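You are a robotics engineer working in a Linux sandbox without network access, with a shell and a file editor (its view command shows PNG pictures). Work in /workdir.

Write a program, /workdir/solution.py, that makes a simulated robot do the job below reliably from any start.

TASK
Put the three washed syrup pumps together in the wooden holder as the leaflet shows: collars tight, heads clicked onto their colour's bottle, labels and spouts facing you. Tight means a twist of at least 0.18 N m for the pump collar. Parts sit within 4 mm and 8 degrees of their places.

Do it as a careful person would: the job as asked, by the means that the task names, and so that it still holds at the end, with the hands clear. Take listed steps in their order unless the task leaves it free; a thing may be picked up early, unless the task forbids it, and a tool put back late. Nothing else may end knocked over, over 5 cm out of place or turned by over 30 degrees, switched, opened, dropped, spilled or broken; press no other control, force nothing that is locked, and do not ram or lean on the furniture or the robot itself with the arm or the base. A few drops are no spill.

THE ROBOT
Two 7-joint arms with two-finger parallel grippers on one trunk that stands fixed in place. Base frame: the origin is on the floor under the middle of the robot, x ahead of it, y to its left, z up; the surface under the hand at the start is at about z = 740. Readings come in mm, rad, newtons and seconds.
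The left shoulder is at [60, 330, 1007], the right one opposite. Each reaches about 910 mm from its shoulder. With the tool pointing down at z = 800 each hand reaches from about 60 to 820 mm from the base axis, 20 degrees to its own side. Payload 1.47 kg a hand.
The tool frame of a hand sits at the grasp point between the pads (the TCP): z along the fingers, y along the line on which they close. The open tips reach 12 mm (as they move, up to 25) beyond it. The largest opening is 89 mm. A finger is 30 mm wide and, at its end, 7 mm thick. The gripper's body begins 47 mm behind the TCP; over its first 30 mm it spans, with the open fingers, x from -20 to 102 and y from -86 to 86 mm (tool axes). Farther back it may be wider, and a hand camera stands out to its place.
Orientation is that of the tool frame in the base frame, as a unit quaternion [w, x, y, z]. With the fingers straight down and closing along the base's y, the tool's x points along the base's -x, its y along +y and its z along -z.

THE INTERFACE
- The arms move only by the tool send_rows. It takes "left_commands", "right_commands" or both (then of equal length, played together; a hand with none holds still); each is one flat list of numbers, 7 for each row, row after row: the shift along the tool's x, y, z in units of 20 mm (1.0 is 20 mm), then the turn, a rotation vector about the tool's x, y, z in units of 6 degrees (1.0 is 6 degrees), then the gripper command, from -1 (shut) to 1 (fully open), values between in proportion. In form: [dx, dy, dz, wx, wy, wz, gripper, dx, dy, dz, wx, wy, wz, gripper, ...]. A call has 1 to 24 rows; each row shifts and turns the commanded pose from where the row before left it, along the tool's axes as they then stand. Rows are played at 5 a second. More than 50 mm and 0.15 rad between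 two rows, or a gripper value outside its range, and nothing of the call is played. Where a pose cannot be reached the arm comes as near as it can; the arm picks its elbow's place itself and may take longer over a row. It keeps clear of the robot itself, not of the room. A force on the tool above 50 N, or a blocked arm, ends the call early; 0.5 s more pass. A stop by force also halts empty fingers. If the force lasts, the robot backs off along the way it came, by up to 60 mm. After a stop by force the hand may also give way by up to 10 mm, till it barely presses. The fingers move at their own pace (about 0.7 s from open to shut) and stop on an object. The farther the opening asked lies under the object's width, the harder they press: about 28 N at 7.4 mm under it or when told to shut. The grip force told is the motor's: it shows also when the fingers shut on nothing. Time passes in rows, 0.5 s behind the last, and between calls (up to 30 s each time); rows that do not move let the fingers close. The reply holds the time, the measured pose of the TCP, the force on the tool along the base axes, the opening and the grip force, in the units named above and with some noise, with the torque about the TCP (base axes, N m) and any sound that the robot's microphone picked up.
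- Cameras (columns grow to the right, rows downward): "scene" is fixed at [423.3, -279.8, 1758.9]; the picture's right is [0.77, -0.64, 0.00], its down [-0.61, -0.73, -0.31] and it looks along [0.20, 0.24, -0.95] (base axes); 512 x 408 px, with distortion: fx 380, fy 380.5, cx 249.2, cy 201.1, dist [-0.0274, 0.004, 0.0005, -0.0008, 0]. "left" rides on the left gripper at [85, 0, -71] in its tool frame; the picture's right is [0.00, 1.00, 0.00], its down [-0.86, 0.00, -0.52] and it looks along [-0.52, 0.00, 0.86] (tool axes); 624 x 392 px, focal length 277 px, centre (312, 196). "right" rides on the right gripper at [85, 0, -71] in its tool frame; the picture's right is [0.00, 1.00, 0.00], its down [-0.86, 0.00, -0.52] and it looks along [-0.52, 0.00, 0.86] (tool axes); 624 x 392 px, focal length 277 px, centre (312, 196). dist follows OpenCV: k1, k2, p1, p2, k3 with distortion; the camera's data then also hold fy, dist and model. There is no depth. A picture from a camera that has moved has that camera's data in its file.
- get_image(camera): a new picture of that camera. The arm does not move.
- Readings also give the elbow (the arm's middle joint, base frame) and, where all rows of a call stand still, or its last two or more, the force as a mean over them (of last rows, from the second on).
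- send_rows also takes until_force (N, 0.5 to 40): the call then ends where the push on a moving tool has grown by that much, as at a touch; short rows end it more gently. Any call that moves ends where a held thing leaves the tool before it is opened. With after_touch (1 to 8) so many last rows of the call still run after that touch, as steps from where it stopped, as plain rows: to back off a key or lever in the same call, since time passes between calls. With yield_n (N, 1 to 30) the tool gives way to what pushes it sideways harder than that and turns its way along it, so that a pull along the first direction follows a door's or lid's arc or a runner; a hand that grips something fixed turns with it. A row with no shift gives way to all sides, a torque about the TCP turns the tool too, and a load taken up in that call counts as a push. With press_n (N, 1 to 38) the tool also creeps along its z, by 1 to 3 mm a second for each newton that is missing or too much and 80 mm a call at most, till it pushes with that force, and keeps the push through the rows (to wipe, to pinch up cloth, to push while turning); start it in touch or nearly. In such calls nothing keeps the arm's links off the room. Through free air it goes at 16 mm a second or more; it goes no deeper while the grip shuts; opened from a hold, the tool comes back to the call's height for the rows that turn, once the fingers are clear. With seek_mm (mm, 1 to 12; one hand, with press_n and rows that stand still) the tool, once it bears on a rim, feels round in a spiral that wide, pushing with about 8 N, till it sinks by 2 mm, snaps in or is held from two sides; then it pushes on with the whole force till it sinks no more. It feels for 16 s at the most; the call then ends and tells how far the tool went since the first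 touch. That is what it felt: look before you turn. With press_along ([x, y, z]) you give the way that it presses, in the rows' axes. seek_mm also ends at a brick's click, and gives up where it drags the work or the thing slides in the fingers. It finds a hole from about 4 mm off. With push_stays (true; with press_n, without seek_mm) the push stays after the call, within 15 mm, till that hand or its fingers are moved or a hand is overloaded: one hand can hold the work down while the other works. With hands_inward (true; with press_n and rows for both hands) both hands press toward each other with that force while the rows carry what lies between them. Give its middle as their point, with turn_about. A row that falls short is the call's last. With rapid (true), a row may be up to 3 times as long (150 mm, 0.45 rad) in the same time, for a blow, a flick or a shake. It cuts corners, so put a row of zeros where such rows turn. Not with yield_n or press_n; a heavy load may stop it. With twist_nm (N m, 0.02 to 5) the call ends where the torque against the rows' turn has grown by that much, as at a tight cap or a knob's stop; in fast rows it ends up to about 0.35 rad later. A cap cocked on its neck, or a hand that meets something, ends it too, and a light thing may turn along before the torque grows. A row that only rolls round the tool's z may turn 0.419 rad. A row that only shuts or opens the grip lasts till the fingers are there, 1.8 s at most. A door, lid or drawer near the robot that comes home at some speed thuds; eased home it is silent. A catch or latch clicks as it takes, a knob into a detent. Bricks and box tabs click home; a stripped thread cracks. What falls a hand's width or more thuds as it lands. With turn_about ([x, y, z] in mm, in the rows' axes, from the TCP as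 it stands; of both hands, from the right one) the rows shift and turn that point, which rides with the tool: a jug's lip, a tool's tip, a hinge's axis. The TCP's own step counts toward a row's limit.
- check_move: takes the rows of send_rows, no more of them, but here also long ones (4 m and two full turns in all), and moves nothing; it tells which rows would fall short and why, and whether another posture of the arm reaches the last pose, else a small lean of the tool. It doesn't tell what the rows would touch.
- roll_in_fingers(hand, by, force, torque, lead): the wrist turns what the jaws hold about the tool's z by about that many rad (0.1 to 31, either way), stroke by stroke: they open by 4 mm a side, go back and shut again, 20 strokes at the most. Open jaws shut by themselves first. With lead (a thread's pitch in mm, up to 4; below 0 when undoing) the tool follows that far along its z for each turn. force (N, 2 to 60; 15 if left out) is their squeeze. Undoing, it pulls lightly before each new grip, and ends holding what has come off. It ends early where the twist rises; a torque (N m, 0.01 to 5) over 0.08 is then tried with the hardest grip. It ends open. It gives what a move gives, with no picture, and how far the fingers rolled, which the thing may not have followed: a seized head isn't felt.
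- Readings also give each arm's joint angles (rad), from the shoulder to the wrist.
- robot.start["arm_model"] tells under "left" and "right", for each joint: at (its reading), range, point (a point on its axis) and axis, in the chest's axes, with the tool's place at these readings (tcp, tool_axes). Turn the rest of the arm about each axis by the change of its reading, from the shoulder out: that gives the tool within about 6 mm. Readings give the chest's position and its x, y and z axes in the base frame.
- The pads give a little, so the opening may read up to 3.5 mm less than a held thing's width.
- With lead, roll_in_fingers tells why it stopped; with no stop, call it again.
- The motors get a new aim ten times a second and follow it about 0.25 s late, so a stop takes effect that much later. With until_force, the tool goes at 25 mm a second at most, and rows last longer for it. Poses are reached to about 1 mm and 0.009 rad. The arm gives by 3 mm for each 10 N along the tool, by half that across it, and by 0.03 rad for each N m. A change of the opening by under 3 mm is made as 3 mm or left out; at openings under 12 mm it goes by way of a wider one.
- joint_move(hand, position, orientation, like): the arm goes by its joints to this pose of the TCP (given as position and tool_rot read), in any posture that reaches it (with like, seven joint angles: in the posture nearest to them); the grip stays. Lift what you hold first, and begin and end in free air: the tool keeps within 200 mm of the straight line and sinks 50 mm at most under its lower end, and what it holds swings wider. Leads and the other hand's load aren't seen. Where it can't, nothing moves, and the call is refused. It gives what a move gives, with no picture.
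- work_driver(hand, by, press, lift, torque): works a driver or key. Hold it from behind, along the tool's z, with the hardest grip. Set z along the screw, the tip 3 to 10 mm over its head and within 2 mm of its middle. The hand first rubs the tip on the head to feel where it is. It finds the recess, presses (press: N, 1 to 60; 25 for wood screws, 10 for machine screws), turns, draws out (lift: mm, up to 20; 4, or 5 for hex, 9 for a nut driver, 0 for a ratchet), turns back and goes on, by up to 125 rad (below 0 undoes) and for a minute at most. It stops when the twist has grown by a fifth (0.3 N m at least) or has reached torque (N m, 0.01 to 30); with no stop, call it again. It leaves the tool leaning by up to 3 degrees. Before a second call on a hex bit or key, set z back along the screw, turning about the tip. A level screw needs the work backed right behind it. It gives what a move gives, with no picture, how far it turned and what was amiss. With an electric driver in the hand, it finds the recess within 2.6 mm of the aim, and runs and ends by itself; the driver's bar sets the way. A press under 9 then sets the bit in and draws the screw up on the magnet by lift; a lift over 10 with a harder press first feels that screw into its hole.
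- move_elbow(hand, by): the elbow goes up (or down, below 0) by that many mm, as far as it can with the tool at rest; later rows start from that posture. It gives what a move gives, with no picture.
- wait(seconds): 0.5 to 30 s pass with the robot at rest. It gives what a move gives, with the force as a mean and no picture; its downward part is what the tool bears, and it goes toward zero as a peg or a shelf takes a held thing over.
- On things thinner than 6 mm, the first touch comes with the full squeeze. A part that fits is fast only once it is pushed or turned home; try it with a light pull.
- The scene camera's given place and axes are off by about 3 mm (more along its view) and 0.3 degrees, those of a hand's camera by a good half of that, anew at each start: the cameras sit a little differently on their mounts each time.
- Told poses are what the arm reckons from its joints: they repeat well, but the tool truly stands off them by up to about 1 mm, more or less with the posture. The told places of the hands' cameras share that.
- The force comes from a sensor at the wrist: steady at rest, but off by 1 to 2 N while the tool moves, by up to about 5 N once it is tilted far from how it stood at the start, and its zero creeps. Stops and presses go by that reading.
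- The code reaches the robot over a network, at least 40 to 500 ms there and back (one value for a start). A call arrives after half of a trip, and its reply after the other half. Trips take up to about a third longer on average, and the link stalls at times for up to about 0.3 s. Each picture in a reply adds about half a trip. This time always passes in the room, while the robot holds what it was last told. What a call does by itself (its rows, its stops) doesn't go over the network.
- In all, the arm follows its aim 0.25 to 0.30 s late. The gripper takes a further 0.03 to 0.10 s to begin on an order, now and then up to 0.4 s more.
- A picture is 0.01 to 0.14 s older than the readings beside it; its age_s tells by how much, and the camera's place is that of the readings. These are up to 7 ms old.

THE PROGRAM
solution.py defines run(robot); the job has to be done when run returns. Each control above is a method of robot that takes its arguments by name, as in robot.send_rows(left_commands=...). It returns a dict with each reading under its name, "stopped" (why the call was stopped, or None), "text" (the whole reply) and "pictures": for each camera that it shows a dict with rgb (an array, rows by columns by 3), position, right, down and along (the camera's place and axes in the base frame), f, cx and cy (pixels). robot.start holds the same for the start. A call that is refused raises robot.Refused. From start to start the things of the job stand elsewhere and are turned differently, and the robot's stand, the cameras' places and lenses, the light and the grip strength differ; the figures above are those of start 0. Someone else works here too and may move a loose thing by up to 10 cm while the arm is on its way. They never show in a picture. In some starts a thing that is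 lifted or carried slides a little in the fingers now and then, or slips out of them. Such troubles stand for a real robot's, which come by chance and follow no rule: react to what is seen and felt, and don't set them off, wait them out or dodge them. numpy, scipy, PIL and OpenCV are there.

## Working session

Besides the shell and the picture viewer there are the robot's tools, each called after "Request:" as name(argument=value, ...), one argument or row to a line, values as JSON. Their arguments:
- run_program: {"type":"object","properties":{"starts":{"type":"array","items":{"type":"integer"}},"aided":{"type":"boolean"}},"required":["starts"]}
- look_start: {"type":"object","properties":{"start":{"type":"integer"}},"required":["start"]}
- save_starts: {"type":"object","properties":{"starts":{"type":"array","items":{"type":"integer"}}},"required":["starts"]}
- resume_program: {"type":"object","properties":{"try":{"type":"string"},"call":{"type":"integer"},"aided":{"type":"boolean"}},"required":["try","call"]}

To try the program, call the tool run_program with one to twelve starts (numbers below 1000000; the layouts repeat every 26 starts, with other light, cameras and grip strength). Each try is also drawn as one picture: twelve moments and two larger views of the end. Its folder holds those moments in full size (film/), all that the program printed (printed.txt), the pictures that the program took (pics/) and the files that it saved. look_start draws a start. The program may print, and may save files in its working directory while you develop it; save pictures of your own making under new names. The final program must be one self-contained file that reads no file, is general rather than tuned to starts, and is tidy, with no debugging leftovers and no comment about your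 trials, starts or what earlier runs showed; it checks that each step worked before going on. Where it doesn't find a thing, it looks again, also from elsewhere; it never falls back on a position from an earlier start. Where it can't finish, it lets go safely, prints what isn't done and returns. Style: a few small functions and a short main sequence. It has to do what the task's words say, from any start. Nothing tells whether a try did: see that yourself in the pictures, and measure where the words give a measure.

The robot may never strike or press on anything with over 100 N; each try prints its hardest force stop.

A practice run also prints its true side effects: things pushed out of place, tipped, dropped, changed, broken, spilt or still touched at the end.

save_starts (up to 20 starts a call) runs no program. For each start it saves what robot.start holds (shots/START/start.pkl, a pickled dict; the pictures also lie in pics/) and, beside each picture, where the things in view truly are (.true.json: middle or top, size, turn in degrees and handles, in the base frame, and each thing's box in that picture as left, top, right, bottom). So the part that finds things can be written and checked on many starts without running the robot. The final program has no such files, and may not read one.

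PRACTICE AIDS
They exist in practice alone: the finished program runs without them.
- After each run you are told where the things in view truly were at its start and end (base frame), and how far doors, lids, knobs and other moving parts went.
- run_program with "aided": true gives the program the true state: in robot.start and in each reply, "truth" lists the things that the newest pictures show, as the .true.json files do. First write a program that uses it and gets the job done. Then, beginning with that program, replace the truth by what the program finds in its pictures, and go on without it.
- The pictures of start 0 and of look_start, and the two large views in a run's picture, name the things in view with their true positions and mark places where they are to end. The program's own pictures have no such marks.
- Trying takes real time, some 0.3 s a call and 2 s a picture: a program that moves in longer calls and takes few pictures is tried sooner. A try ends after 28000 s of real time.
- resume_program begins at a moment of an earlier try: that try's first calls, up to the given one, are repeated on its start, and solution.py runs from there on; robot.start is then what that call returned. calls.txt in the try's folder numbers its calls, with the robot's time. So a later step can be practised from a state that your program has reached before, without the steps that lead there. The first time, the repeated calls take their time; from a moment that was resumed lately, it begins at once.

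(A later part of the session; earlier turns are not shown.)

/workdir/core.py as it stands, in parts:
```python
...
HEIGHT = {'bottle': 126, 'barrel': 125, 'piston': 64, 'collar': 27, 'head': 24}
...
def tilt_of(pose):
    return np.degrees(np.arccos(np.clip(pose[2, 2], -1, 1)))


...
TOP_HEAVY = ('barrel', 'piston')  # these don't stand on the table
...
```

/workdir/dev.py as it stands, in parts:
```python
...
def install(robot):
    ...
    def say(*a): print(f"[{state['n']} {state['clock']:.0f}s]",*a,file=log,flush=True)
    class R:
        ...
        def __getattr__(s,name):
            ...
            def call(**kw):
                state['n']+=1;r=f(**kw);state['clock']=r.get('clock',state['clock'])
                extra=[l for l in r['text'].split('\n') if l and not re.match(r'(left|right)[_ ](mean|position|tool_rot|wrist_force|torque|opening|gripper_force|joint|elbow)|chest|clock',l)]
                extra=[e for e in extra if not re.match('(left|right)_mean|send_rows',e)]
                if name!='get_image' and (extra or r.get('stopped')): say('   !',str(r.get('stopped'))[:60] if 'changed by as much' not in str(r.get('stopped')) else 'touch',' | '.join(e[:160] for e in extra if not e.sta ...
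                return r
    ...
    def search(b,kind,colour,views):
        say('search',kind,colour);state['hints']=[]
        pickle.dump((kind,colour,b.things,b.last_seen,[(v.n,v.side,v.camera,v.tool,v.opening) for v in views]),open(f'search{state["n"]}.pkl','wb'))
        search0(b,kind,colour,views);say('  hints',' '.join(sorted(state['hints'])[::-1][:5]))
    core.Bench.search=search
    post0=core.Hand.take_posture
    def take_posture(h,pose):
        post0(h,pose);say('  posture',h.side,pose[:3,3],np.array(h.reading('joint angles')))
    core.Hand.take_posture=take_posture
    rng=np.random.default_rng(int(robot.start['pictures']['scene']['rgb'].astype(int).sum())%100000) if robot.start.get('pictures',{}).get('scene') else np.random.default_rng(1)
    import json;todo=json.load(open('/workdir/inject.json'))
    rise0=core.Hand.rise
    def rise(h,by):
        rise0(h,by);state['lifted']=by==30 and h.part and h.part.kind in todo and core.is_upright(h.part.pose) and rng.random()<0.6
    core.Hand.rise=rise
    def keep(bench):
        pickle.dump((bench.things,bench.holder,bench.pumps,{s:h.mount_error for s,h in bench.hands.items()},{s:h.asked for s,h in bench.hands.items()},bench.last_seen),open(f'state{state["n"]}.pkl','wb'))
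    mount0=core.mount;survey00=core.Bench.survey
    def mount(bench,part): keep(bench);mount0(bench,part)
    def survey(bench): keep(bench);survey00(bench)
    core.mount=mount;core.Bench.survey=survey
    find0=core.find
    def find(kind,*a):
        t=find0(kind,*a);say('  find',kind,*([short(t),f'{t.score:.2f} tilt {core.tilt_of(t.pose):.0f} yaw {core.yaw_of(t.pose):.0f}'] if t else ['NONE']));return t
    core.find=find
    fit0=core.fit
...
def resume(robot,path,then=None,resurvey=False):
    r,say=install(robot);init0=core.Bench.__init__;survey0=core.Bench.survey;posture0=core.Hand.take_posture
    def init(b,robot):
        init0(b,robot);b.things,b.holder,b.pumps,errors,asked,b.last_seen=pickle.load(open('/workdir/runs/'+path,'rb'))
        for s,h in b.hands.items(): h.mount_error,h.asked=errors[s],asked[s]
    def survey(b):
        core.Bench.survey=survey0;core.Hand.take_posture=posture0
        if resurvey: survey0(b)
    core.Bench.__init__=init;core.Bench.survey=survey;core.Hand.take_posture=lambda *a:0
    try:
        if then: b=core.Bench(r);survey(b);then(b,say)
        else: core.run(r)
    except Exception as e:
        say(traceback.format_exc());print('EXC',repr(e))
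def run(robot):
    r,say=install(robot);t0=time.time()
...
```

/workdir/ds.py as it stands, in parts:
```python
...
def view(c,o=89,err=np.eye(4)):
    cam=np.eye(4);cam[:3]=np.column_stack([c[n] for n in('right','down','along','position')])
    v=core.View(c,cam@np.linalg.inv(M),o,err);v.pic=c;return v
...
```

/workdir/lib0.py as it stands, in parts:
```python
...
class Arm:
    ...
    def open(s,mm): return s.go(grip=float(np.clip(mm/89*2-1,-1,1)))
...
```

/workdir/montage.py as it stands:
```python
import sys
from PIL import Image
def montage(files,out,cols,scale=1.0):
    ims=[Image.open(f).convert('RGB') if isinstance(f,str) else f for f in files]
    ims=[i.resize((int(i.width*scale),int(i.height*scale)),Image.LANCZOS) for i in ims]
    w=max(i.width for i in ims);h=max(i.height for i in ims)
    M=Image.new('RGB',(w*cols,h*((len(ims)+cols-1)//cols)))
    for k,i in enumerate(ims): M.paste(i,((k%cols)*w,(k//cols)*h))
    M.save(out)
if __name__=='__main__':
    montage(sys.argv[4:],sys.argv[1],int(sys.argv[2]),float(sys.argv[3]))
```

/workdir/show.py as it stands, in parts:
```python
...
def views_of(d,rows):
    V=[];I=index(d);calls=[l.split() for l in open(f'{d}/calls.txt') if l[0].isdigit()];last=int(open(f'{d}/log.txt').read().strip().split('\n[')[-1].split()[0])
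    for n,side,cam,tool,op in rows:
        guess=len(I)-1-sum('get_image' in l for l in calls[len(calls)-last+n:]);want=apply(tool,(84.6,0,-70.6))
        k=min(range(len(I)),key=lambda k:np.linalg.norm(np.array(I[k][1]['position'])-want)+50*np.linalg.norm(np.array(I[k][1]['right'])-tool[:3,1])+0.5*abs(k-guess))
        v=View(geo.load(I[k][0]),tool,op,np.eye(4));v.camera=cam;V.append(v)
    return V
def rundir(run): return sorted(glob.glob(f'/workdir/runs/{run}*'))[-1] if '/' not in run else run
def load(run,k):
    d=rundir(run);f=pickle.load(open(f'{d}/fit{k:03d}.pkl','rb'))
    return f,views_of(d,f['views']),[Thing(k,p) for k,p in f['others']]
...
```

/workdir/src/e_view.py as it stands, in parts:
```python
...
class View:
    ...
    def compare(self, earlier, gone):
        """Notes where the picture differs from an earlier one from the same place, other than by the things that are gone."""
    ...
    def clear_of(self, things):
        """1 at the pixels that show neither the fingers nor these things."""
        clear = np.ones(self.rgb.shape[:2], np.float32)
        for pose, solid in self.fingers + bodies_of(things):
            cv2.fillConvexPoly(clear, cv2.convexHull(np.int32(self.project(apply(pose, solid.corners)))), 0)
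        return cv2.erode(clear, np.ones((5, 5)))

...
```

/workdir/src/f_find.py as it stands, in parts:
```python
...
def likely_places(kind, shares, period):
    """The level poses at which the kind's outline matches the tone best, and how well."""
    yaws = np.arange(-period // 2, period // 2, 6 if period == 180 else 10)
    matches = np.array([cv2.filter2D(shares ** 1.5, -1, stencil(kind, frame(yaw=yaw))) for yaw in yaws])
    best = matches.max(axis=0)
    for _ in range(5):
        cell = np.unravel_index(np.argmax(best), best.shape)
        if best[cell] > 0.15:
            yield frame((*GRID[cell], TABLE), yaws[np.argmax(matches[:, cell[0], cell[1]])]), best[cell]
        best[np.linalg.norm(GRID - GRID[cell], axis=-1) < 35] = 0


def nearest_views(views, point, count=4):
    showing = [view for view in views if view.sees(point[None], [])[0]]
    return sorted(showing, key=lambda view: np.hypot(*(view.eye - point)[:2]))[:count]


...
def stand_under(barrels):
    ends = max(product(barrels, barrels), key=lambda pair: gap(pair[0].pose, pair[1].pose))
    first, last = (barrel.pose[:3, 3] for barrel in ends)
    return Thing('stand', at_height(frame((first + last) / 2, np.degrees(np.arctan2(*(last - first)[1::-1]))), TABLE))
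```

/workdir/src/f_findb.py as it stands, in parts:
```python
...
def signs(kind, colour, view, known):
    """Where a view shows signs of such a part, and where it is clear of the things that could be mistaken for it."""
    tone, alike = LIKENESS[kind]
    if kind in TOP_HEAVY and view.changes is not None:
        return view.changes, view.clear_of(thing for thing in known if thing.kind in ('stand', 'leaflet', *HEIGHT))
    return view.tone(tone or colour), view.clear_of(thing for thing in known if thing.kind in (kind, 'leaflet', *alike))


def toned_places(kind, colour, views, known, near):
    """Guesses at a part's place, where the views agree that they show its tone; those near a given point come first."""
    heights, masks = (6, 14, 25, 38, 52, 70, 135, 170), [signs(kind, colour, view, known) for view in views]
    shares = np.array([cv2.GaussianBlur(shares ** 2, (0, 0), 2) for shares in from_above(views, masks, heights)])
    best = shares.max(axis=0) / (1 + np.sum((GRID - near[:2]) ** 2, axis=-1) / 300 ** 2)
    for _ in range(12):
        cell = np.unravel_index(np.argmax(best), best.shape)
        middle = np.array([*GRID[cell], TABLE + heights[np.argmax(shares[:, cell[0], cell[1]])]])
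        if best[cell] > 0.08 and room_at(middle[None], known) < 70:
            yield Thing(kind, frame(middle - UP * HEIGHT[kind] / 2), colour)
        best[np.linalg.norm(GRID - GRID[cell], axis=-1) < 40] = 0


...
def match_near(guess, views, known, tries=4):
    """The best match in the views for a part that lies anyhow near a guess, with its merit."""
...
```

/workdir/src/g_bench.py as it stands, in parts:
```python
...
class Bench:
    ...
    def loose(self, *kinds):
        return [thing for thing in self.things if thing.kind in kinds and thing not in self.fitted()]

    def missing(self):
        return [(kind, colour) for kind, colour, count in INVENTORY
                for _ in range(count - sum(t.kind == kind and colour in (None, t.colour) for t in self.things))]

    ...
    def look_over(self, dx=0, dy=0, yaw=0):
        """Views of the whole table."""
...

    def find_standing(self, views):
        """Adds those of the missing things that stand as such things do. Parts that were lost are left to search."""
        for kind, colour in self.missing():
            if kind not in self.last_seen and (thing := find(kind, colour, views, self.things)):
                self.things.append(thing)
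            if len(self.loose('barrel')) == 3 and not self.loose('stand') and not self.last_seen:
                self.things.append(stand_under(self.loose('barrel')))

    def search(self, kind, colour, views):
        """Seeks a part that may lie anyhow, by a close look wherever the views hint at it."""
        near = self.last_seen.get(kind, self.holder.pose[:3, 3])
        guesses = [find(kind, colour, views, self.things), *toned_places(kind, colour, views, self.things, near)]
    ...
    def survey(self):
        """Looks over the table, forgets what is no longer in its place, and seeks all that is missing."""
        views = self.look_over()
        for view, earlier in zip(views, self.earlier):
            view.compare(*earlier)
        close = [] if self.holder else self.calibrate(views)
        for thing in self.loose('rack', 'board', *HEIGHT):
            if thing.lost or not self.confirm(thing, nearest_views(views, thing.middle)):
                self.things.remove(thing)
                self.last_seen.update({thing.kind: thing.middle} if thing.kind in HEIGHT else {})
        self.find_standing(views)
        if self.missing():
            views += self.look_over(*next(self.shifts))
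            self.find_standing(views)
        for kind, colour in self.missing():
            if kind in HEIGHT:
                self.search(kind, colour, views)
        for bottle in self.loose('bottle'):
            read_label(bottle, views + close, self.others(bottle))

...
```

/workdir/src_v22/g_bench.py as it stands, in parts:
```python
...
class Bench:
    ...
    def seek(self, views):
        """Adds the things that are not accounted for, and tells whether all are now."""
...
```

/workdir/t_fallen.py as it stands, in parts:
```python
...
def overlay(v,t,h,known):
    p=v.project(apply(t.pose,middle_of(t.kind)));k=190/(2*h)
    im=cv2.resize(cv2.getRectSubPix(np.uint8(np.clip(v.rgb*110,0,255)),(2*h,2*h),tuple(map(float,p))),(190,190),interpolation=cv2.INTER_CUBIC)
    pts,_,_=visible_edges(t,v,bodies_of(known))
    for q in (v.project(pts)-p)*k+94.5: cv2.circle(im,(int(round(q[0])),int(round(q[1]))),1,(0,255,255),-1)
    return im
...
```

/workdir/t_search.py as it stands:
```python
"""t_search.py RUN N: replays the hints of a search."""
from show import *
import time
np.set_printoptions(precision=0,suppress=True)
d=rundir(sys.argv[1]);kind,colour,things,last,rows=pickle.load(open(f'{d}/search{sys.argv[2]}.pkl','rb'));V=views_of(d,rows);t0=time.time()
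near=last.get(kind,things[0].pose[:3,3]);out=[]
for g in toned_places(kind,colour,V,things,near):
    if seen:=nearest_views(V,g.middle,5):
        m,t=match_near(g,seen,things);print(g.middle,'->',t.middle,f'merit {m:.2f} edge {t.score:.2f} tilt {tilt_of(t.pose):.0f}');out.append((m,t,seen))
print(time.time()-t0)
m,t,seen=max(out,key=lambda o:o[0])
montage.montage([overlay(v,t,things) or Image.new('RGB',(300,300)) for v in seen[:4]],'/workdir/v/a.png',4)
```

```bash
cd /workdir && python - <<'EOF'
def sub(path,old,new,count=1):
    s=open(path).read();assert old in s,(path,old);open(path,'w').write(s.replace(old,new,count))
sub('src/f_findb.py','''        return view.changes, view.clear_of(thing for thing in known if thing.kind in ('stand', 'leaflet', *HEIGHT))
''','''        hidden = UNSEEN * (1 - view.clear_of(known))
        return np.maximum(view.changes, hidden), view.clear_of(thing for thing in known if thing.kind in ('leaflet', *TOP_HEAVY))
''')
sub('src/f_findb.py',"best[cell] > 0.08","best[cell] > 0.1")
sub('src/g_bench.py','''        self.find_standing(views)
        if self.missing():
            views += self.look_over(*next(self.shifts))
            self.find_standing(views)
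        for kind, colour in self.missing():
            if kind in HEIGHT:
                self.search(kind, colour, views)
''','''        self.seek(views, self.last_seen)
        if self.missing():
            views += self.look_over(*next(self.shifts))
            self.seek(views, HEIGHT)
''')
sub('src/g_bench.py','''    def find_standing(self, views):
        """Adds those of the missing things that stand as such things do. Parts that were lost are left to search."""
''','''    def seek(self, views, fallen):
        """Adds the missing things that the views show. Those of the fallen kinds may lie anyhow."""
''')
sub('src/g_bench.py','''                self.things.append(stand_under(self.loose('barrel')))
''','''                self.things.append(stand_under(self.loose('barrel')))
        for kind, colour in self.missing():
            if kind in fallen:
                self.search(kind, colour, views)
''')
# dev
sub('dev.py',"pickle.dump((kind,colour,b.things,b.last_seen,[(v.n,v.side,v.camera,v.tool,v.opening) for v in views]),","pickle.dump((kind,colour,b.things,b.last_seen,[(v.n,v.side,v.camera,v.tool,v.opening) for v in views],[((v.n,v.side,v.camera,v.tool,v.opening),g) for v,g in b.earlier]),")
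sub('dev.py',"extra=[e for e in extra if not re.match('(left|right)_mean|send_rows',e)]","extra=[e for e in extra if not re.match('(left|right)_mean|send_rows|stops so far',e) and e.strip()]")
sub('dev.py',"state['n']+=1;r=f(**kw);","r=f(**kw);state['n']+=1;")
sub('dev.py',"import json;todo=json.load(open('/workdir/inject.json'))","import json;todo=json.load(open('/workdir/inject.json'))\n    stop=[k[1:] for k in todo if k[0]=='!']\n    if stop:\n        mount1=core.mount\n        def stopping(b,p):\n            if p.kind==stop[0]: raise SystemError('stop')\n            mount1(b,p)\n        core.mount=stopping")
sub('dev.py',"bench.last_seen),open(f'state","bench.last_seen,[((v.n,v.side,v.camera,v.tool,v.opening),g) for v,g in bench.earlier]),open(f'state")
sub('dev.py',"b.things,b.holder,b.pumps,errors,asked,b.last_seen=pickle.load(open('/workdir/runs/'+path,'rb'))","""b.things,b.holder,b.pumps,errors,asked,b.last_seen,earlier=pickle.load(open('/workdir/runs/'+path,'rb'))
        import show
        b.earlier=list(zip(show.views_of('/workdir/runs/'+path.split('/')[0],[e[0] for e in earlier]),[e[1] for e in earlier]))
        for (v,_),e in zip(b.earlier,earlier): v.n,v.side,_,_,v.opening=e[0]""")
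sub('dev.py',"    except Exception as e:\n        say(traceback.format_exc());print('EXC',repr(e))\n    say(","    except SystemError: pass\n    except Exception as e:\n        say(traceback.format_exc());print('EXC',repr(e))\n    say(")
sub('t_search.py',"kind,colour,things,last,rows=pickle","kind,colour,things,last,rows,earlier=pickle")
sub('t_search.py',"near=last","for v,e,(_,g) in zip(V,views_of(d,[e[0] for e in earlier]),earlier): v.compare(e,g)\nnear=last")
EOF
./build.sh; grep -n "tone_from_above\|likeness\|find_standing" src/*.py; export OMP_NUM_THREADS=1 OPENBLAS_NUM_THREADS=1; cat > t_tmp.py <<'EOF'
from show import *
np.set_printoptions(precision=0,suppress=True)
d=rundir('025_start323');kind,colour,things,last,rows=pickle.load(open(f'{d}/search865.pkl','rb'));V=views_of(d,rows)[12:]
_,_,t0,_,rows0=pickle.load(open(f'{d}/search633.pkl','rb'));E=views_of(d,rows0)
E=[min(E,key=lambda e:np.linalg.norm(e.eye-v.eye)) for v in V];print([round(np.linalg.norm(e.eye-v.eye)) for e,v in zip(E,V)])
for v,e in zip(V,E): v.compare(e,[t for t in t0 if t.kind in TOP_HEAVY]+[t for t in things if t.kind=='bottle'])
out=[]
for g in toned_places(kind,colour,V,things,last[kind]):
    if seen:=nearest_views(V,g.middle,5):
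        m,t=match_near(g,seen,things);print(g.middle,'->',t.middle,f'merit {m:.2f} edge {t.score:.2f} tilt {tilt_of(t.pose):.0f}');out.append((m,t,seen))
m,t,seen=max(out,key=lambda o:o[0])
montage.montage([overlay(v,t,things) or Image.new('RGB',(300,300)) for v in seen[:4]],'/workdir/v/a.png',4)
pickle.dump((t,things),open('case0.pkl','wb'))
EOF
python t_tmp.py
```

```text
[1, 1, 0, 1, 1, 1, 2, 1, 0, 1, 1, 1]
[ 676. -306.  746.] -> [ 650. -303.  752.] merit 0.41 edge 0.64 tilt 91
[ 478. -516.  746.] -> [ 463. -515.  760.] merit 0.08 edge 0.10 tilt 100
[ 444. -492.  778.] -> [ 460. -523.  752.] merit 0.06 edge 0.08 tilt 91
[ 716. -310.  746.] -> [ 729. -309.  754.] merit 0.57 edge 0.83 tilt 88
[ 582. -376.  778.] -> [ 583. -370.  779.] merit 0.37 edge 0.53 tilt 171
[ 404. -492.  765.] -> [ 404. -492.  765.] merit 0.00 edge 0.00 tilt 0
[ 440. -532.  746.] -> [ 461. -522.  753.] merit 0.06 edge 0.08 tilt 91
[ 492. -554.  746.] -> [ 503. -554.  746.] merit 0.13 edge 0.16 tilt 176
[ 622. -374.  778.] -> [ 599. -370.  801.] merit 0.31 edge 0.42 tilt 173
[ 456. -572.  746.] -> [ 461. -506.  803.] merit 0.07 edge 0.07 tilt 22
[ 744. -340.  910.] -> [ 750. -329.  864.] merit 0.45 edge 0.52 tilt 164
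[ 788. -296.  746.] -> [ 765. -295.  797.] merit 0.29 edge 0.37 tilt 151
```

```bash
cd /workdir && echo '["bottle","barrel","piston","collar","head"]' > inject.json && cat > ev.sh <<'EOF'
#!/bin/bash
# ev.sh RUN : the events from each trouble till the next mount that went well
for d in /workdir/runs/$1*; do echo "== ${d##*/}"; grep -E 'INJECT|TROUBLE|s\] (mount|relay|take|set_down|hand_over|search|insert|inspect)|examine#|Traceback|Error|  wound|  posture' $d/log.txt | awk '/INJECT|TROUBLE|Traceback/{f=1} /s\] inspect/{if(f)print "   ok";f=0} f&&!/s\] (mount|relay|insert)/' | sed -E 's/^\[([0-9]+) [0-9]+s\] +/\1 /;s/guess \[[^]]*\] -> //;s/\.[0-9]([] ])/\1/g;s/ +/ /g;s/:None//;s/ views .//' | cut -c1-${2:-110} | head -${3:-60}; done
EOF
chmod +x ev.sh
```

```text
(no output)
```

Request:
run_program(
  starts=[0,1,2,3],
)

```text
start 0: the program ran to its end; ended at 2613 s after 1092 calls; force stops 0; side effects: none; picture: runs/026_start0/film.png
truly, at the start (base frame, mm): vanilla pump bottle middle [654.0, -138.0, 803.0], turned 105.0 degrees; pump barrel middle [668.0, -249.0, 816.0], turned -54.0 degrees; pump piston middle [438.0, -284.0, 776.0], turned -96.0 degrees; cherry pump bottle middle [629.0, 150.0, 803.0], turned -42.0 degrees; pump barrel middle [698.0, -290.0, 816.0], turned -54.0 degrees; pump piston middle [432.0, -334.0, 776.0], turned -96.0 degrees; mint pump bottle middle [689.0, 259.0, 803.0], turned -112.0 degrees; pump barrel middle [727.0, -330.0, 816.0], turned -54.0 degrees; pump piston middle [427.0, -384.0, 776.0], turned -96.0 degrees; pump collar middle [689.0, 44.0, 753.0], turned 91.0 degrees; yellow pump head middle [706.0, -42.0, 752.0], turned -115.0 degrees; pump collar middle [464.0, -106.0, 753.0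], turned 165.0 degrees; red pump head middle [510.0, 346.0, 752.0], turned -153.0 degrees; pump collar middle [620.0, 302.0, 753.0], turned -83.0 degrees; green pump head middle [749.0, 104.0, 752.0], turned 159.0 degrees; peg board middle [530.0, 180.0, 756.0], turned -90.0 degrees
truly, at the end (base frame, mm): vanilla pump bottle middle [550.0, -9.0, 807.0], turned -89.0 degrees; cherry pump bottle middle [551.0, -99.0, 807.0], turned -90.0 degrees; pump piston middle [551.0, -99.0, 881.0], turned -106.0 degrees; mint pump bottle middle [551.0, -189.0, 807.0], turned -90.0 degrees; pump piston middle [550.0, -9.0, 881.0], turned -48.0 degrees; pump collar middle [551.0, -99.0, 868.0], turned 18.0 degrees; yellow pump head middle [532.0, -9.0, 914.0], turned -91.0 degrees; pump collar middle [551.0, -189.0, 868.0], turned 38.0 degrees; red pump head middle [533.0, -99.0, 913.0], turned -90.0 degrees; pump collar middle [550.0, -9.0, 868.0], turned 14.0 degrees; green pump head middle [533.0, -190.0, 914.0], turned -91.0 degrees; piston holder middle [432.0, -334.0, 752.0], turned -96.0 degrees
Setback: the bottle slipped out of the fingers.
Setback: the barrel slipped out of the fingers.
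Setback: the piston slipped out of the fingers.
Setback: the piston is not where it was.
Setback: the fingers met something on their way to the piston.
Setback: the collar slipped out of the fingers.
Setback: the head slipped out of the fingers.

start 1: the program ran to its end; ended at 306 s after 146 calls; force stops 0; side effects: sy bottle is still touched; picture: runs/026_start1/film.png
truly, at the start (base frame, mm): vanilla pump bottle middle [641.0, 156.0, 803.0], turned -133.0 degrees; pump barrel middle [667.0, -193.0, 816.0], turned -53.0 degrees; pump piston middle [447.0, -319.0, 776.0], turned -126.0 degrees; cherry pump bottle middle [377.0, 112.0, 803.0], turned -131.0 degrees; pump barrel middle [698.0, -233.0, 816.0], turned -53.0 degrees; pump piston middle [418.0, -360.0, 776.0], turned -126.0 degrees; mint pump bottle middle [760.0, -57.0, 803.0], turned -153.0 degrees; pump barrel middle [728.0, -273.0, 816.0], turned -53.0 degrees; pump piston middle [389.0, -400.0, 776.0], turned -126.0 degrees; pump collar middle [427.0, -68.0, 753.0], turned 52.0 degrees; yellow pump head middle [801.0, 207.0, 752.0], turned 50.0 degrees; pump collar middle [656.0, 44.0, 753.0], turned -20.0 degrees; red pump head middle [755.0, 66.0, 752.0], turned -162.0 degrees; pump collar middle [512.0, 319.0, 753.0], turned 65.0 degrees; green pump head middle [736.0, 266.0, 752.0], turned 89.0 degrees; peg board middle [530.0, 130.0, 756.0], turned -90.0 degrees
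truly, at the end (base frame, mm): vanilla pump bottle middle [641.0, 156.0, 803.0], turned -133.0 degrees; pump barrel middle [667.0, -193.0, 816.0], turned -53.0 degrees; pump piston middle [447.0, -319.0, 776.0], turned -126.0 degrees; cherry pump bottle middle [459.0, 45.0, 765.0], turned -129.0 degrees; pump barrel middle [698.0, -233.0, 816.0], turned -53.0 degrees; pump piston middle [418.0, -360.0, 776.0], turned -126.0 degrees; mint pump bottle middle [760.0, -57.0, 803.0], turned -153.0 degrees; pump barrel middle [728.0, -273.0, 816.0], turned -53.0 degrees; pump piston middle [389.0, -400.0, 776.0], turned -126.0 degrees; pump collar middle [427.0, -68.0, 753.0], turned 52.0 degrees; yellow pump head middle [801.0, 207.0, 752.0], turned 50.0 degrees; pump collar middle [656.0, 44.0, 753.0], turned -20.0 degrees; red pump head middle [755.0, 66.0, 752.0], turned -162.0 degrees; pump collar middle [512.0, 319.0, 753.0], turned 65.0 degrees; green pump head middle [736.0, 266.0, 752.0], turned 89.0 degrees; peg board middle [530.0, 130.0, 756.0], turned -90.0 degrees
Setback: the bottle slipped out of the fingers.
Setback: something is in the way of the bottle.
Setback: something is in the way of the bottle.
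Setback: something is in the way of the bottle.
Setback: something is in the way of the bottle.
Setback: something is in the way of the bottle.
Setback: something is in the way of the bottle.
EXC Trouble('something is in the way of the bottle')

start 2: the program ran to its end; ended at 1845 s after 889 calls; force stops 0; side effects: none; picture: runs/026_start2/film.png
truly, at the start (base frame, mm): vanilla pump bottle middle [768.0, 217.0, 803.0], turned -137.0 degrees; pump barrel middle [661.0, -363.0, 816.0], turned -91.0 degrees; pump piston middle [535.0, -466.0, 776.0], turned -81.0 degrees; cherry pump bottle middle [813.0, 128.0, 803.0], turned -82.0 degrees; pump barrel middle [661.0, -413.0, 816.0], turned -91.0 degrees; pump piston middle [543.0, -516.0, 776.0], turned -81.0 degrees; mint pump bottle middle [669.0, -44.0, 803.0], turned -77.0 degrees; pump barrel middle [660.0, -463.0, 816.0], turned -91.0 degrees; pump piston middle [551.0, -565.0, 776.0], turned -81.0 degrees; pump collar middle [410.0, -176.0, 753.0], turned -153.0 degrees; yellow pump head middle [432.0, 72.0, 752.0], turned -28.0 degrees; pump collar middle [600.0, 94.0, 753.0], turned 12.0 degrees; red pump head middle [620.0, 231.0, 752.0], turned 133.0 degrees; pump collar middle [685.0, -214.0, 753.0], turned 78.0 degrees; green pump head middle [782.0, 17.0, 752.0], turned 15.0 degrees; peg board middle [530.0, 80.0, 756.0], turned -90.0 degrees
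truly, at the end (base frame, mm): vanilla pump bottle middle [550.0, -110.0, 807.0], turned -89.0 degrees; pump piston middle [550.0, -289.0, 881.0], turned -30.0 degrees; cherry pump bottle middle [550.0, -200.0, 807.0], turned -88.0 degrees; pump piston middle [550.0, -199.0, 881.0], turned -38.0 degrees; mint pump bottle middle [550.0, -290.0, 807.0], turned -89.0 degrees; pump piston middle [550.0, -110.0, 881.0], turned -23.0 degrees; pump collar middle [550.0, -290.0, 868.0], turned 177.0 degrees; yellow pump head middle [532.0, -109.0, 913.0], turned -91.0 degrees; pump collar middle [550.0, -110.0, 868.0], turned 1.0 degrees; red pump head middle [532.0, -199.0, 914.0], turned -91.0 degrees; pump collar middle [550.0, -200.0, 868.0], turned 19.0 degrees; green pump head middle [532.0, -289.0, 913.0], turned -90.0 degrees; piston holder middle [543.0, -516.0, 752.0], turned -81.0 degrees
Setback: the bottle slipped out of the fingers.
Setback: the barrel slipped out of the fingers.
Setback: the piston slipped out of the fingers.
Setback: the collar slipped out of the fingers.
Setback: the head slipped out of the fingers.

start 3: the program ran to its end; ended at 1986 s after 913 calls; force stops 0; side effects: none; picture: runs/026_start3/film.png
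truly, at the start (base frame, mm): vanilla pump bottle middle [734.0, 2.0, 803.0], turned 152.0 degrees; pump barrel middle [705.0, -320.0, 816.0], turned -118.0 degrees; pump piston middle [455.0, -403.0, 776.0], turned -79.0 degrees; cherry pump bottle middle [638.0, 48.0, 803.0], turned -37.0 degrees; pump barrel middle [682.0, -364.0, 816.0], turned -118.0 degrees; pump piston middle [464.0, -453.0, 776.0], turned -79.0 degrees; mint pump bottle middle [581.0, 297.0, 803.0], turned -129.0 degrees; pump barrel middle [658.0, -408.0, 816.0], turned -118.0 degrees; pump piston middle [473.0, -502.0, 776.0], turned -79.0 degrees; pump collar middle [402.0, 106.0, 753.0], turned -60.0 degrees; yellow pump head middle [461.0, -87.0, 752.0], turned 48.0 degrees; pump collar middle [751.0, 248.0, 753.0], turned 87.0 degrees; red pump head middle [657.0, -83.0, 752.0], turned -100.0 degrees; pump collar middle [635.0, 192.0, 753.0], turned 162.0 degrees; green pump head middle [471.0, -189.0, 752.0], turned 103.0 degrees; drying stand middle [682.0, -364.0, 805.0], turned -118.0 degrees
truly, at the end (base frame, mm): vanilla pump bottle middle [550.0, -110.0, 807.0], turned -89.0 degrees; pump piston middle [549.0, -200.0, 881.0], turned -19.0 degrees; cherry pump bottle middle [550.0, -199.0, 807.0], turned -90.0 degrees; pump piston middle [550.0, -290.0, 881.0], turned -59.0 degrees; mint pump bottle middle [550.0, -290.0, 807.0], turned -89.0 degrees; pump piston middle [550.0, -110.0, 881.0], turned -7.0 degrees; pump collar middle [550.0, -110.0, 868.0], turned -93.0 degrees; yellow pump head middle [531.0, -110.0, 914.0], turned -89.0 degrees; pump collar middle [550.0, -290.0, 868.0], turned -7.0 degrees; red pump head middle [531.0, -200.0, 914.0], turned -90.0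 degrees; pump collar middle [550.0, -199.0, 868.0], turned -159.0 degrees; green pump head middle [532.0, -290.0, 914.0], turned -87.0 degrees; piston holder middle [464.0, -452.0, 752.0], turned -79.0 degrees
Setback: the bottle slipped out of the fingers.
Setback: the barrel slipped out of the fingers.
Setback: the piston slipped out of the fingers.
Setback: the collar slipped out of the fingers.
Setback: the head slipped out of the fingers.
```

```bash
cd /workdir && ./ev.sh 026_start0 100 60; ./ev.sh 026_start2 100 40; ./ev.sh 026_start3 100 40;  grep -v 'survey \| find ' runs/026_start1/log.txt | grep -B16 -A6 -m2 'TROUBLE some' | cut -c1-170 | head -30
```

```text
== 026_start0
49 INJECT drop bottle row 6
50 TROUBLE the bottle slipped out of the fingers
76 search bottle None
89 examine#22 bottle [490 403 763] merit 0.55 edge 0.67 tilt 91
89 search head red
102 examine#23 head [543 331 749] merit 0.71 edge 0.81 tilt 2
102 take bottle:green@[495. 466. 766.] grip(left,w49,o69,c4)
110 hand_over
125 set_down right [405. 0 740. ]
145 examine#30 bottle [403 0 801] merit 0.61 edge 0.68 tilt 0
145 take bottle:green@[403 0 740. ] grip(right,w49,o69,c2)
 ok
278 INJECT drop barrel row 3
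279 TROUBLE the barrel slipped out of the fingers
288 wound left [ 2 -1 -1. 1 -2 1 1. ]
307 search barrel None
319 examine#70 barrel [ 670 -263. 910] merit 0.55 edge 0.87 tilt 46
319 take barrel@[ 703 -293 867] grip(right,w27,o47,c10)
 ok
371 INJECT drop piston row 5
372 TROUBLE the piston slipped out of the fingers
399 search piston None
411 examine#92 piston [ 348 -313 742] merit 0.44 edge 0.48 tilt 98
424 examine#93 piston [ 555 -125 842. ] merit 0.19 edge 0.35 tilt 74
437 examine#94 piston [568 -36 814] merit 0.19 edge 0.43 tilt 151
450 examine#95 piston [587 -23 745] merit 0.21 edge 0.62 tilt 96
450 take piston@[ 317 -305 753] grip(left,w13,o33,c13)
456 TROUBLE the piston is not where it was
483 search piston None
495 examine#109 piston [ 348 -315 744. ] merit 0.51 edge 0.55 tilt 99
508 examine#110 piston [556 -19 848] merit 0.20 edge 0.59 tilt 152
521 examine#111 piston [587 -32 749] merit 0.22 edge 0.71 tilt 75
534 examine#112 piston [ 639 -219 763] merit 0.18 edge 0.34 tilt 73
534 take piston@[ 317 -311 753] grip(left,w13,o33,c13)
545 TROUBLE the fingers met something on their way to the piston
571 search piston None
583 examine#126 piston [ 349 -317 747. ] merit 0.54 edge 0.62 tilt 90
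583 take piston@[ 318 -311. 746] grip(left,w13,o33,c18)
595 hand_over
 ok
691 INJECT drop collar row 4
692 TROUBLE the collar slipped out of the fingers
719 search collar None
732 examine#161 collar [534 524 756] merit 0.68 edge 0.71 tilt 89
732 take collar@[521 529 757] grip(left,w35.5,o55.5,c4)
741 hand_over
754 set_down right [405. 0 740. ]
774 examine#168 collar [405 0 751] merit 0.74 edge 0.77 tilt 0
774 take collar@[405 0 740. ] grip(right,w35.5,o55.5,c0)
 ok
878 INJECT drop head row 3
879 TROUBLE the head slipped out of the fingers
906 search head red
919 examine#198 head [559 405 752] merit 0.68 edge 0.74 tilt 91
919 take head:red@[547 409 753] grip(left,w17.5,o37.5,c6)
928 hand_over
941 set_down right [405. -49 740. ]
959 examine#205 head [404 -50. 751] merit 0.81 edge 0.87 tilt 1
959 take head:red@[404 -50. 740. ] grip(right,w26,o46,c1)
 ok
== 026_start2
73 INJECT drop bottle row 11
74 TROUBLE the bottle slipped out of the fingers
100 search bottle None
106 examine#29 bottle [692 -52 766] merit 0.60 edge 0.73 tilt 87
106 take bottle:yellow@[655 -1 765] grip(left,w49,o69,c16)
116 hand_over
129 set_down right [405. -50 740. ]
147 examine#36 bottle [406 -52 802] merit 0.55 edge 0.61 tilt 0
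147 take bottle:yellow@[406 -52 740. ] grip(right,w49,o69,c2)
 ok
246 INJECT drop barrel row 8
247 TROUBLE the barrel slipped out of the fingers
274 search barrel None
286 examine#67 barrel [ 655 -235 749] merit 0.66 edge 0.78 tilt 85
286 search collar None
299 examine#68 collar [ 702 -223 753] merit 0.64 edge 0.70 tilt 1
299 take barrel@[ 613 -281 744] grip(right,w6.6,o26.6,c9)
310 set_down right [267 100 753]
334 examine#73 barrel [328 97 749] merit 0.53 edge 0.69 tilt 85
334 take barrel@[266 97 743] grip(left,w20.5,o40.5,c6)
343 hand_over
 ok
418 INJECT drop piston row 2
419 TROUBLE the piston slipped out of the fingers
446 search piston None
458 examine#103 piston [ 695 -405 750] merit 0.43 edge 0.58 tilt 95
471 examine#104 piston [ 550 -565 775] merit 0.56 edge 0.68 tilt 0
471 take piston@[ 550 -565 743] grip(right,w10,o30,c1)
 ok
544 INJECT drop collar row 8
545 TROUBLE the collar slipped out of the fingers
572 search collar None
584 examine#133 collar [ 467 -184 751] merit 0.76 edge 0.81 tilt 1
584 take collar@[600 93 740] grip(right,w35.5,o55.5,c8)
 ok
675 INJECT drop head row 8
676 TROUBLE the head slipped out of the fingers
703 search head yellow
715 examine#159 head [499 -41 754] merit 0.63 edge 0.68 tilt 170
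715 take head:yellow@[498 -43 765] grip(left,w17.5,o37.5,c15)
== 026_start3
90 INJECT drop bottle row 2
91 TROUBLE the bottle slipped out of the fingers
117 search bottle None
130 examine#31 bottle [498 215 765] merit 0.70 edge 0.76 tilt 91
130 take bottle:green@[542. 260 765] grip(left,w49,o69,c2)
140 hand_over
152 set_down right [ 355. -148 740. ]
170 examine#38 bottle [ 356. -147 803] merit 0.72 edge 0.80 tilt 0
170 take bottle:green@[ 356. -147 740] grip(right,w49,o69,c5)
 ok
263 INJECT drop barrel row 3
264 TROUBLE the barrel slipped out of the fingers
273 wound left [ 2 -1 -1 1 -2. 1 1. ]
291 search barrel None
303 examine#69 barrel [ 680 -363 816] merit 0.47 edge 0.86 tilt 0
316 examine#70 barrel [ 547 -194 806] merit 0.23 edge 0.66 tilt 5
329 examine#71 barrel [ 526 -188. 890] merit 0.15 edge 0.26 tilt 16
342 examine#72 barrel [ 540. -291 876. ] merit 0.18 edge 0.34 tilt 168
342 take barrel@[ 680 -363 754] grip(right,w27,o47,c2)
 ok
411 INJECT drop piston row 3
412 TROUBLE the piston slipped out of the fingers
439 search piston None
451 examine#98 piston [ 473 -499 776] merit 0.62 edge 0.75 tilt 0
451 take piston@[ 473 -499 744] grip(right,w10,o30,c1)
 ok
547 INJECT drop collar row 6
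548 TROUBLE the collar slipped out of the fingers
575 search collar None
589 examine#132 collar [622 85 757] merit 0.70 edge 0.73 tilt 90
589 take collar@[622 72. 757] grip(left,w35.5,o55.5,c2)
598 hand_over
613 set_down right [405. 26 740. ]
634 examine#139 collar [403 25 752] merit 0.77 edge 0.80 tilt 0
634 take collar@[403 25 740. ] grip(right,w35.5,o55.5,c0)
 ok
795 INJECT drop head row 3
796 TROUBLE the head slipped out of the fingers
823 search head green
835 examine#179 head [ 453. -241 752] merit 0.64 edge 0.72 tilt 178
[91 195s]   feel [508.8  48.9 918. ] err [0.2 0.  0.7] F [-0.8 -0.4 -1.3] op 88.8 [ 4.  0. -0.]
[94 199s]   feel [463.6  94.9 918. ] err [-0.8  0.2 -0.4] F [-0.1 -0.2 -0.9] op 88.8 [84. -0.  0.]
[95 199s]   examine#25 bottle guess [458.7  45.  765.4] -> [458.9  44.3 764.4] merit 0.62 edge 0.73 tilt 90 views 6
[95 199s]   hints 0.68@[459.  45. 765.] 0.67@[458.  45. 766.] 0.66@[459.  45. 765.] 0.66@[459.  45. 765.] 0.65@[459.  45. 765.]
[95 199s] mount bottle:red@[409.7  83.7 764.3]
[95 199s] relay bottle:red@[409.7  83.7 764.3] [ 550.6 -150.1  744. ]
[95 199s] take bottle:red@[409.7  83.7 764.3] grip(left,w49,o69,c0)
[97 211s]   fit#26 take bottle 0.86 top [507.6   4.5 761.7] d [-0.6 -0.5 -2.7] r [ 1.9  0.3 -0.3] tilt 91.4 yaw -83
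[99 212s]   fit#27 take bottle 0.79 top [507.8   4.8 763.1] d [ 0.2  0.2 -0.9] r [-1.3 -0.4  0.1] tilt 90.2 yaw -108
[99 212s]   fit#28 take bottle 0.83 top [507.8   4.7 762.9] d [ 0.  -0.1 -1.4] r [ 0.2  0.  -0. ] tilt 90.4 yaw -103
[103 219s]   feel [471.9  33.4 778.4] err [-0.5  0.4 -0.3] F [-0.9  0.2 -0.6] op 68.9 [-39.  -0.   1.]
[104 221s]   open 0 -> 50.4 [471.3  33.7 778.5] F [-0.2  0.  -0.4]
[105 222s] set_down left [342.   99.9 764.3]
[107 225s]   fit#29 see_held bottle 0.33 top [467.9 100.6 913.1] d [ 0.   0.1 -7.4] r [-0.   0.5  0.1] tilt 90.8 yaw -14
[112 236s]    ! touch 
[112 236s]   feel [421.3  99.9 774.2] err [-0.3  0.1 26.5] F [-0.4 -0.1 -0.3] op 50.1 [-0. -0.  0.]
[112 236s] TROUBLE something is in the way of the bottle
[112 236s] set_down left [409.7  83.8 765.2]
[114 239s]   fit#30 see_held bottle 0.29 top [507.8   5.1 916.5] d [ 0.4  0.1 -5. ] r [ 0.   0.4 -0. ] tilt 90.7 yaw -87
[120 251s]    ! touch 
[120 251s]   feel [471.4  33.8 774.5] err [ 1.6 -1.5 26.4] F [-0.4  0.2  0. ] op 50.1 [-39.  -1.   1.]
[120 251s] TROUBLE something is in the way of the bottle
[120 251s] set_down left [409.7  83.8 765.2]
[122 253s]   fit#31 see_held bottle 0.25 top [506.6   4.3 914.8] d [ 0.2  0.2 -6.6] r [0.  0.4 0.1] tilt 90.7 yaw -87
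[125 262s]    ! touch 
[125 262s]   feel [471.4  33.8 774.5] err [ 0.1  0.9 26.5] F [-0.1  0.2  0.3] op 50.1 [-39.  -0.   2.]
[125 262s] TROUBLE something is in the way of the bottle
[125 262s] set_down left [409.7  83.8 765.2]
```

```bash
cd /workdir && export OMP_NUM_THREADS=1 OPENBLAS_NUM_THREADS=1; python show.py 026_start0 92a 126a 026_start2 103a; grep -A9 '^\[450 .*take\|^\[534 .*take' runs/026_start0/log.txt | cut -c1-150 | grep -v survey
```

```text
[450 977s] take piston:None@[ 317.7 -305.8  753.3] grip(left,w13,o33,c13)
[454 996s]   fit#96 take piston 0.39 top [ 378.5 -317.1  744.1] d [-0.7  4.3 -0.3] r [0.1 0.3 0.3] tilt 98.3 yaw 62
[456 999s]   fit#97 take piston 0.40 top [ 378.1 -316.3  744.2] d [-0.4  0.8 -0.1] r [0.1 0.2 4.5] tilt 98.4 yaw 67
[456 999s]   fit#98 take piston 0.37 top [ 376.7 -315.7  743.6] d [-1.4  0.6 -0.7] r [0.1 0.4 2.5] tilt 98.9 yaw 68
[456 999s] TROUBLE the piston is not where it was
[457 1001s]   open 69 -> 68.7 [ 326.5 -304.1  796.3] F [ 0.2  0.  -0.2]
--
[534 1185s] take piston:None@[ 317.2 -311.1  753.9] grip(left,w13,o33,c13)
[538 1205s]   fit#113 take piston 0.58 top [ 374.8 -326.1  744.4] d [-4.9 -5.3 -0. ] r [-0.2 -0.3 -6.7] tilt 98.2 yaw 80
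[540 1207s]   fit#114 take piston 0.69 top [ 374.5 -323.9  746.1] d [-0.3  2.2  1.7] r [-0.7 -3.1  2. ] tilt 95.0 yaw 80
[540 1207s]   fit#115 take piston 0.65 top [ 377.1 -324.6  745.4] d [ 2.7 -0.7  0.9] r [-0.5 -1.8  0.1] tilt 93.1 yaw 78
[545 1215s]    ! touch 
[545 1215s]   feel [ 323.  -311.6  764.1] err [-0.9 -0.1  4.5] F [0.8 0.1 0.6] op 32.8 [167. -17.   0.]
[545 1215s] TROUBLE the fingers met something on their way to the piston
```

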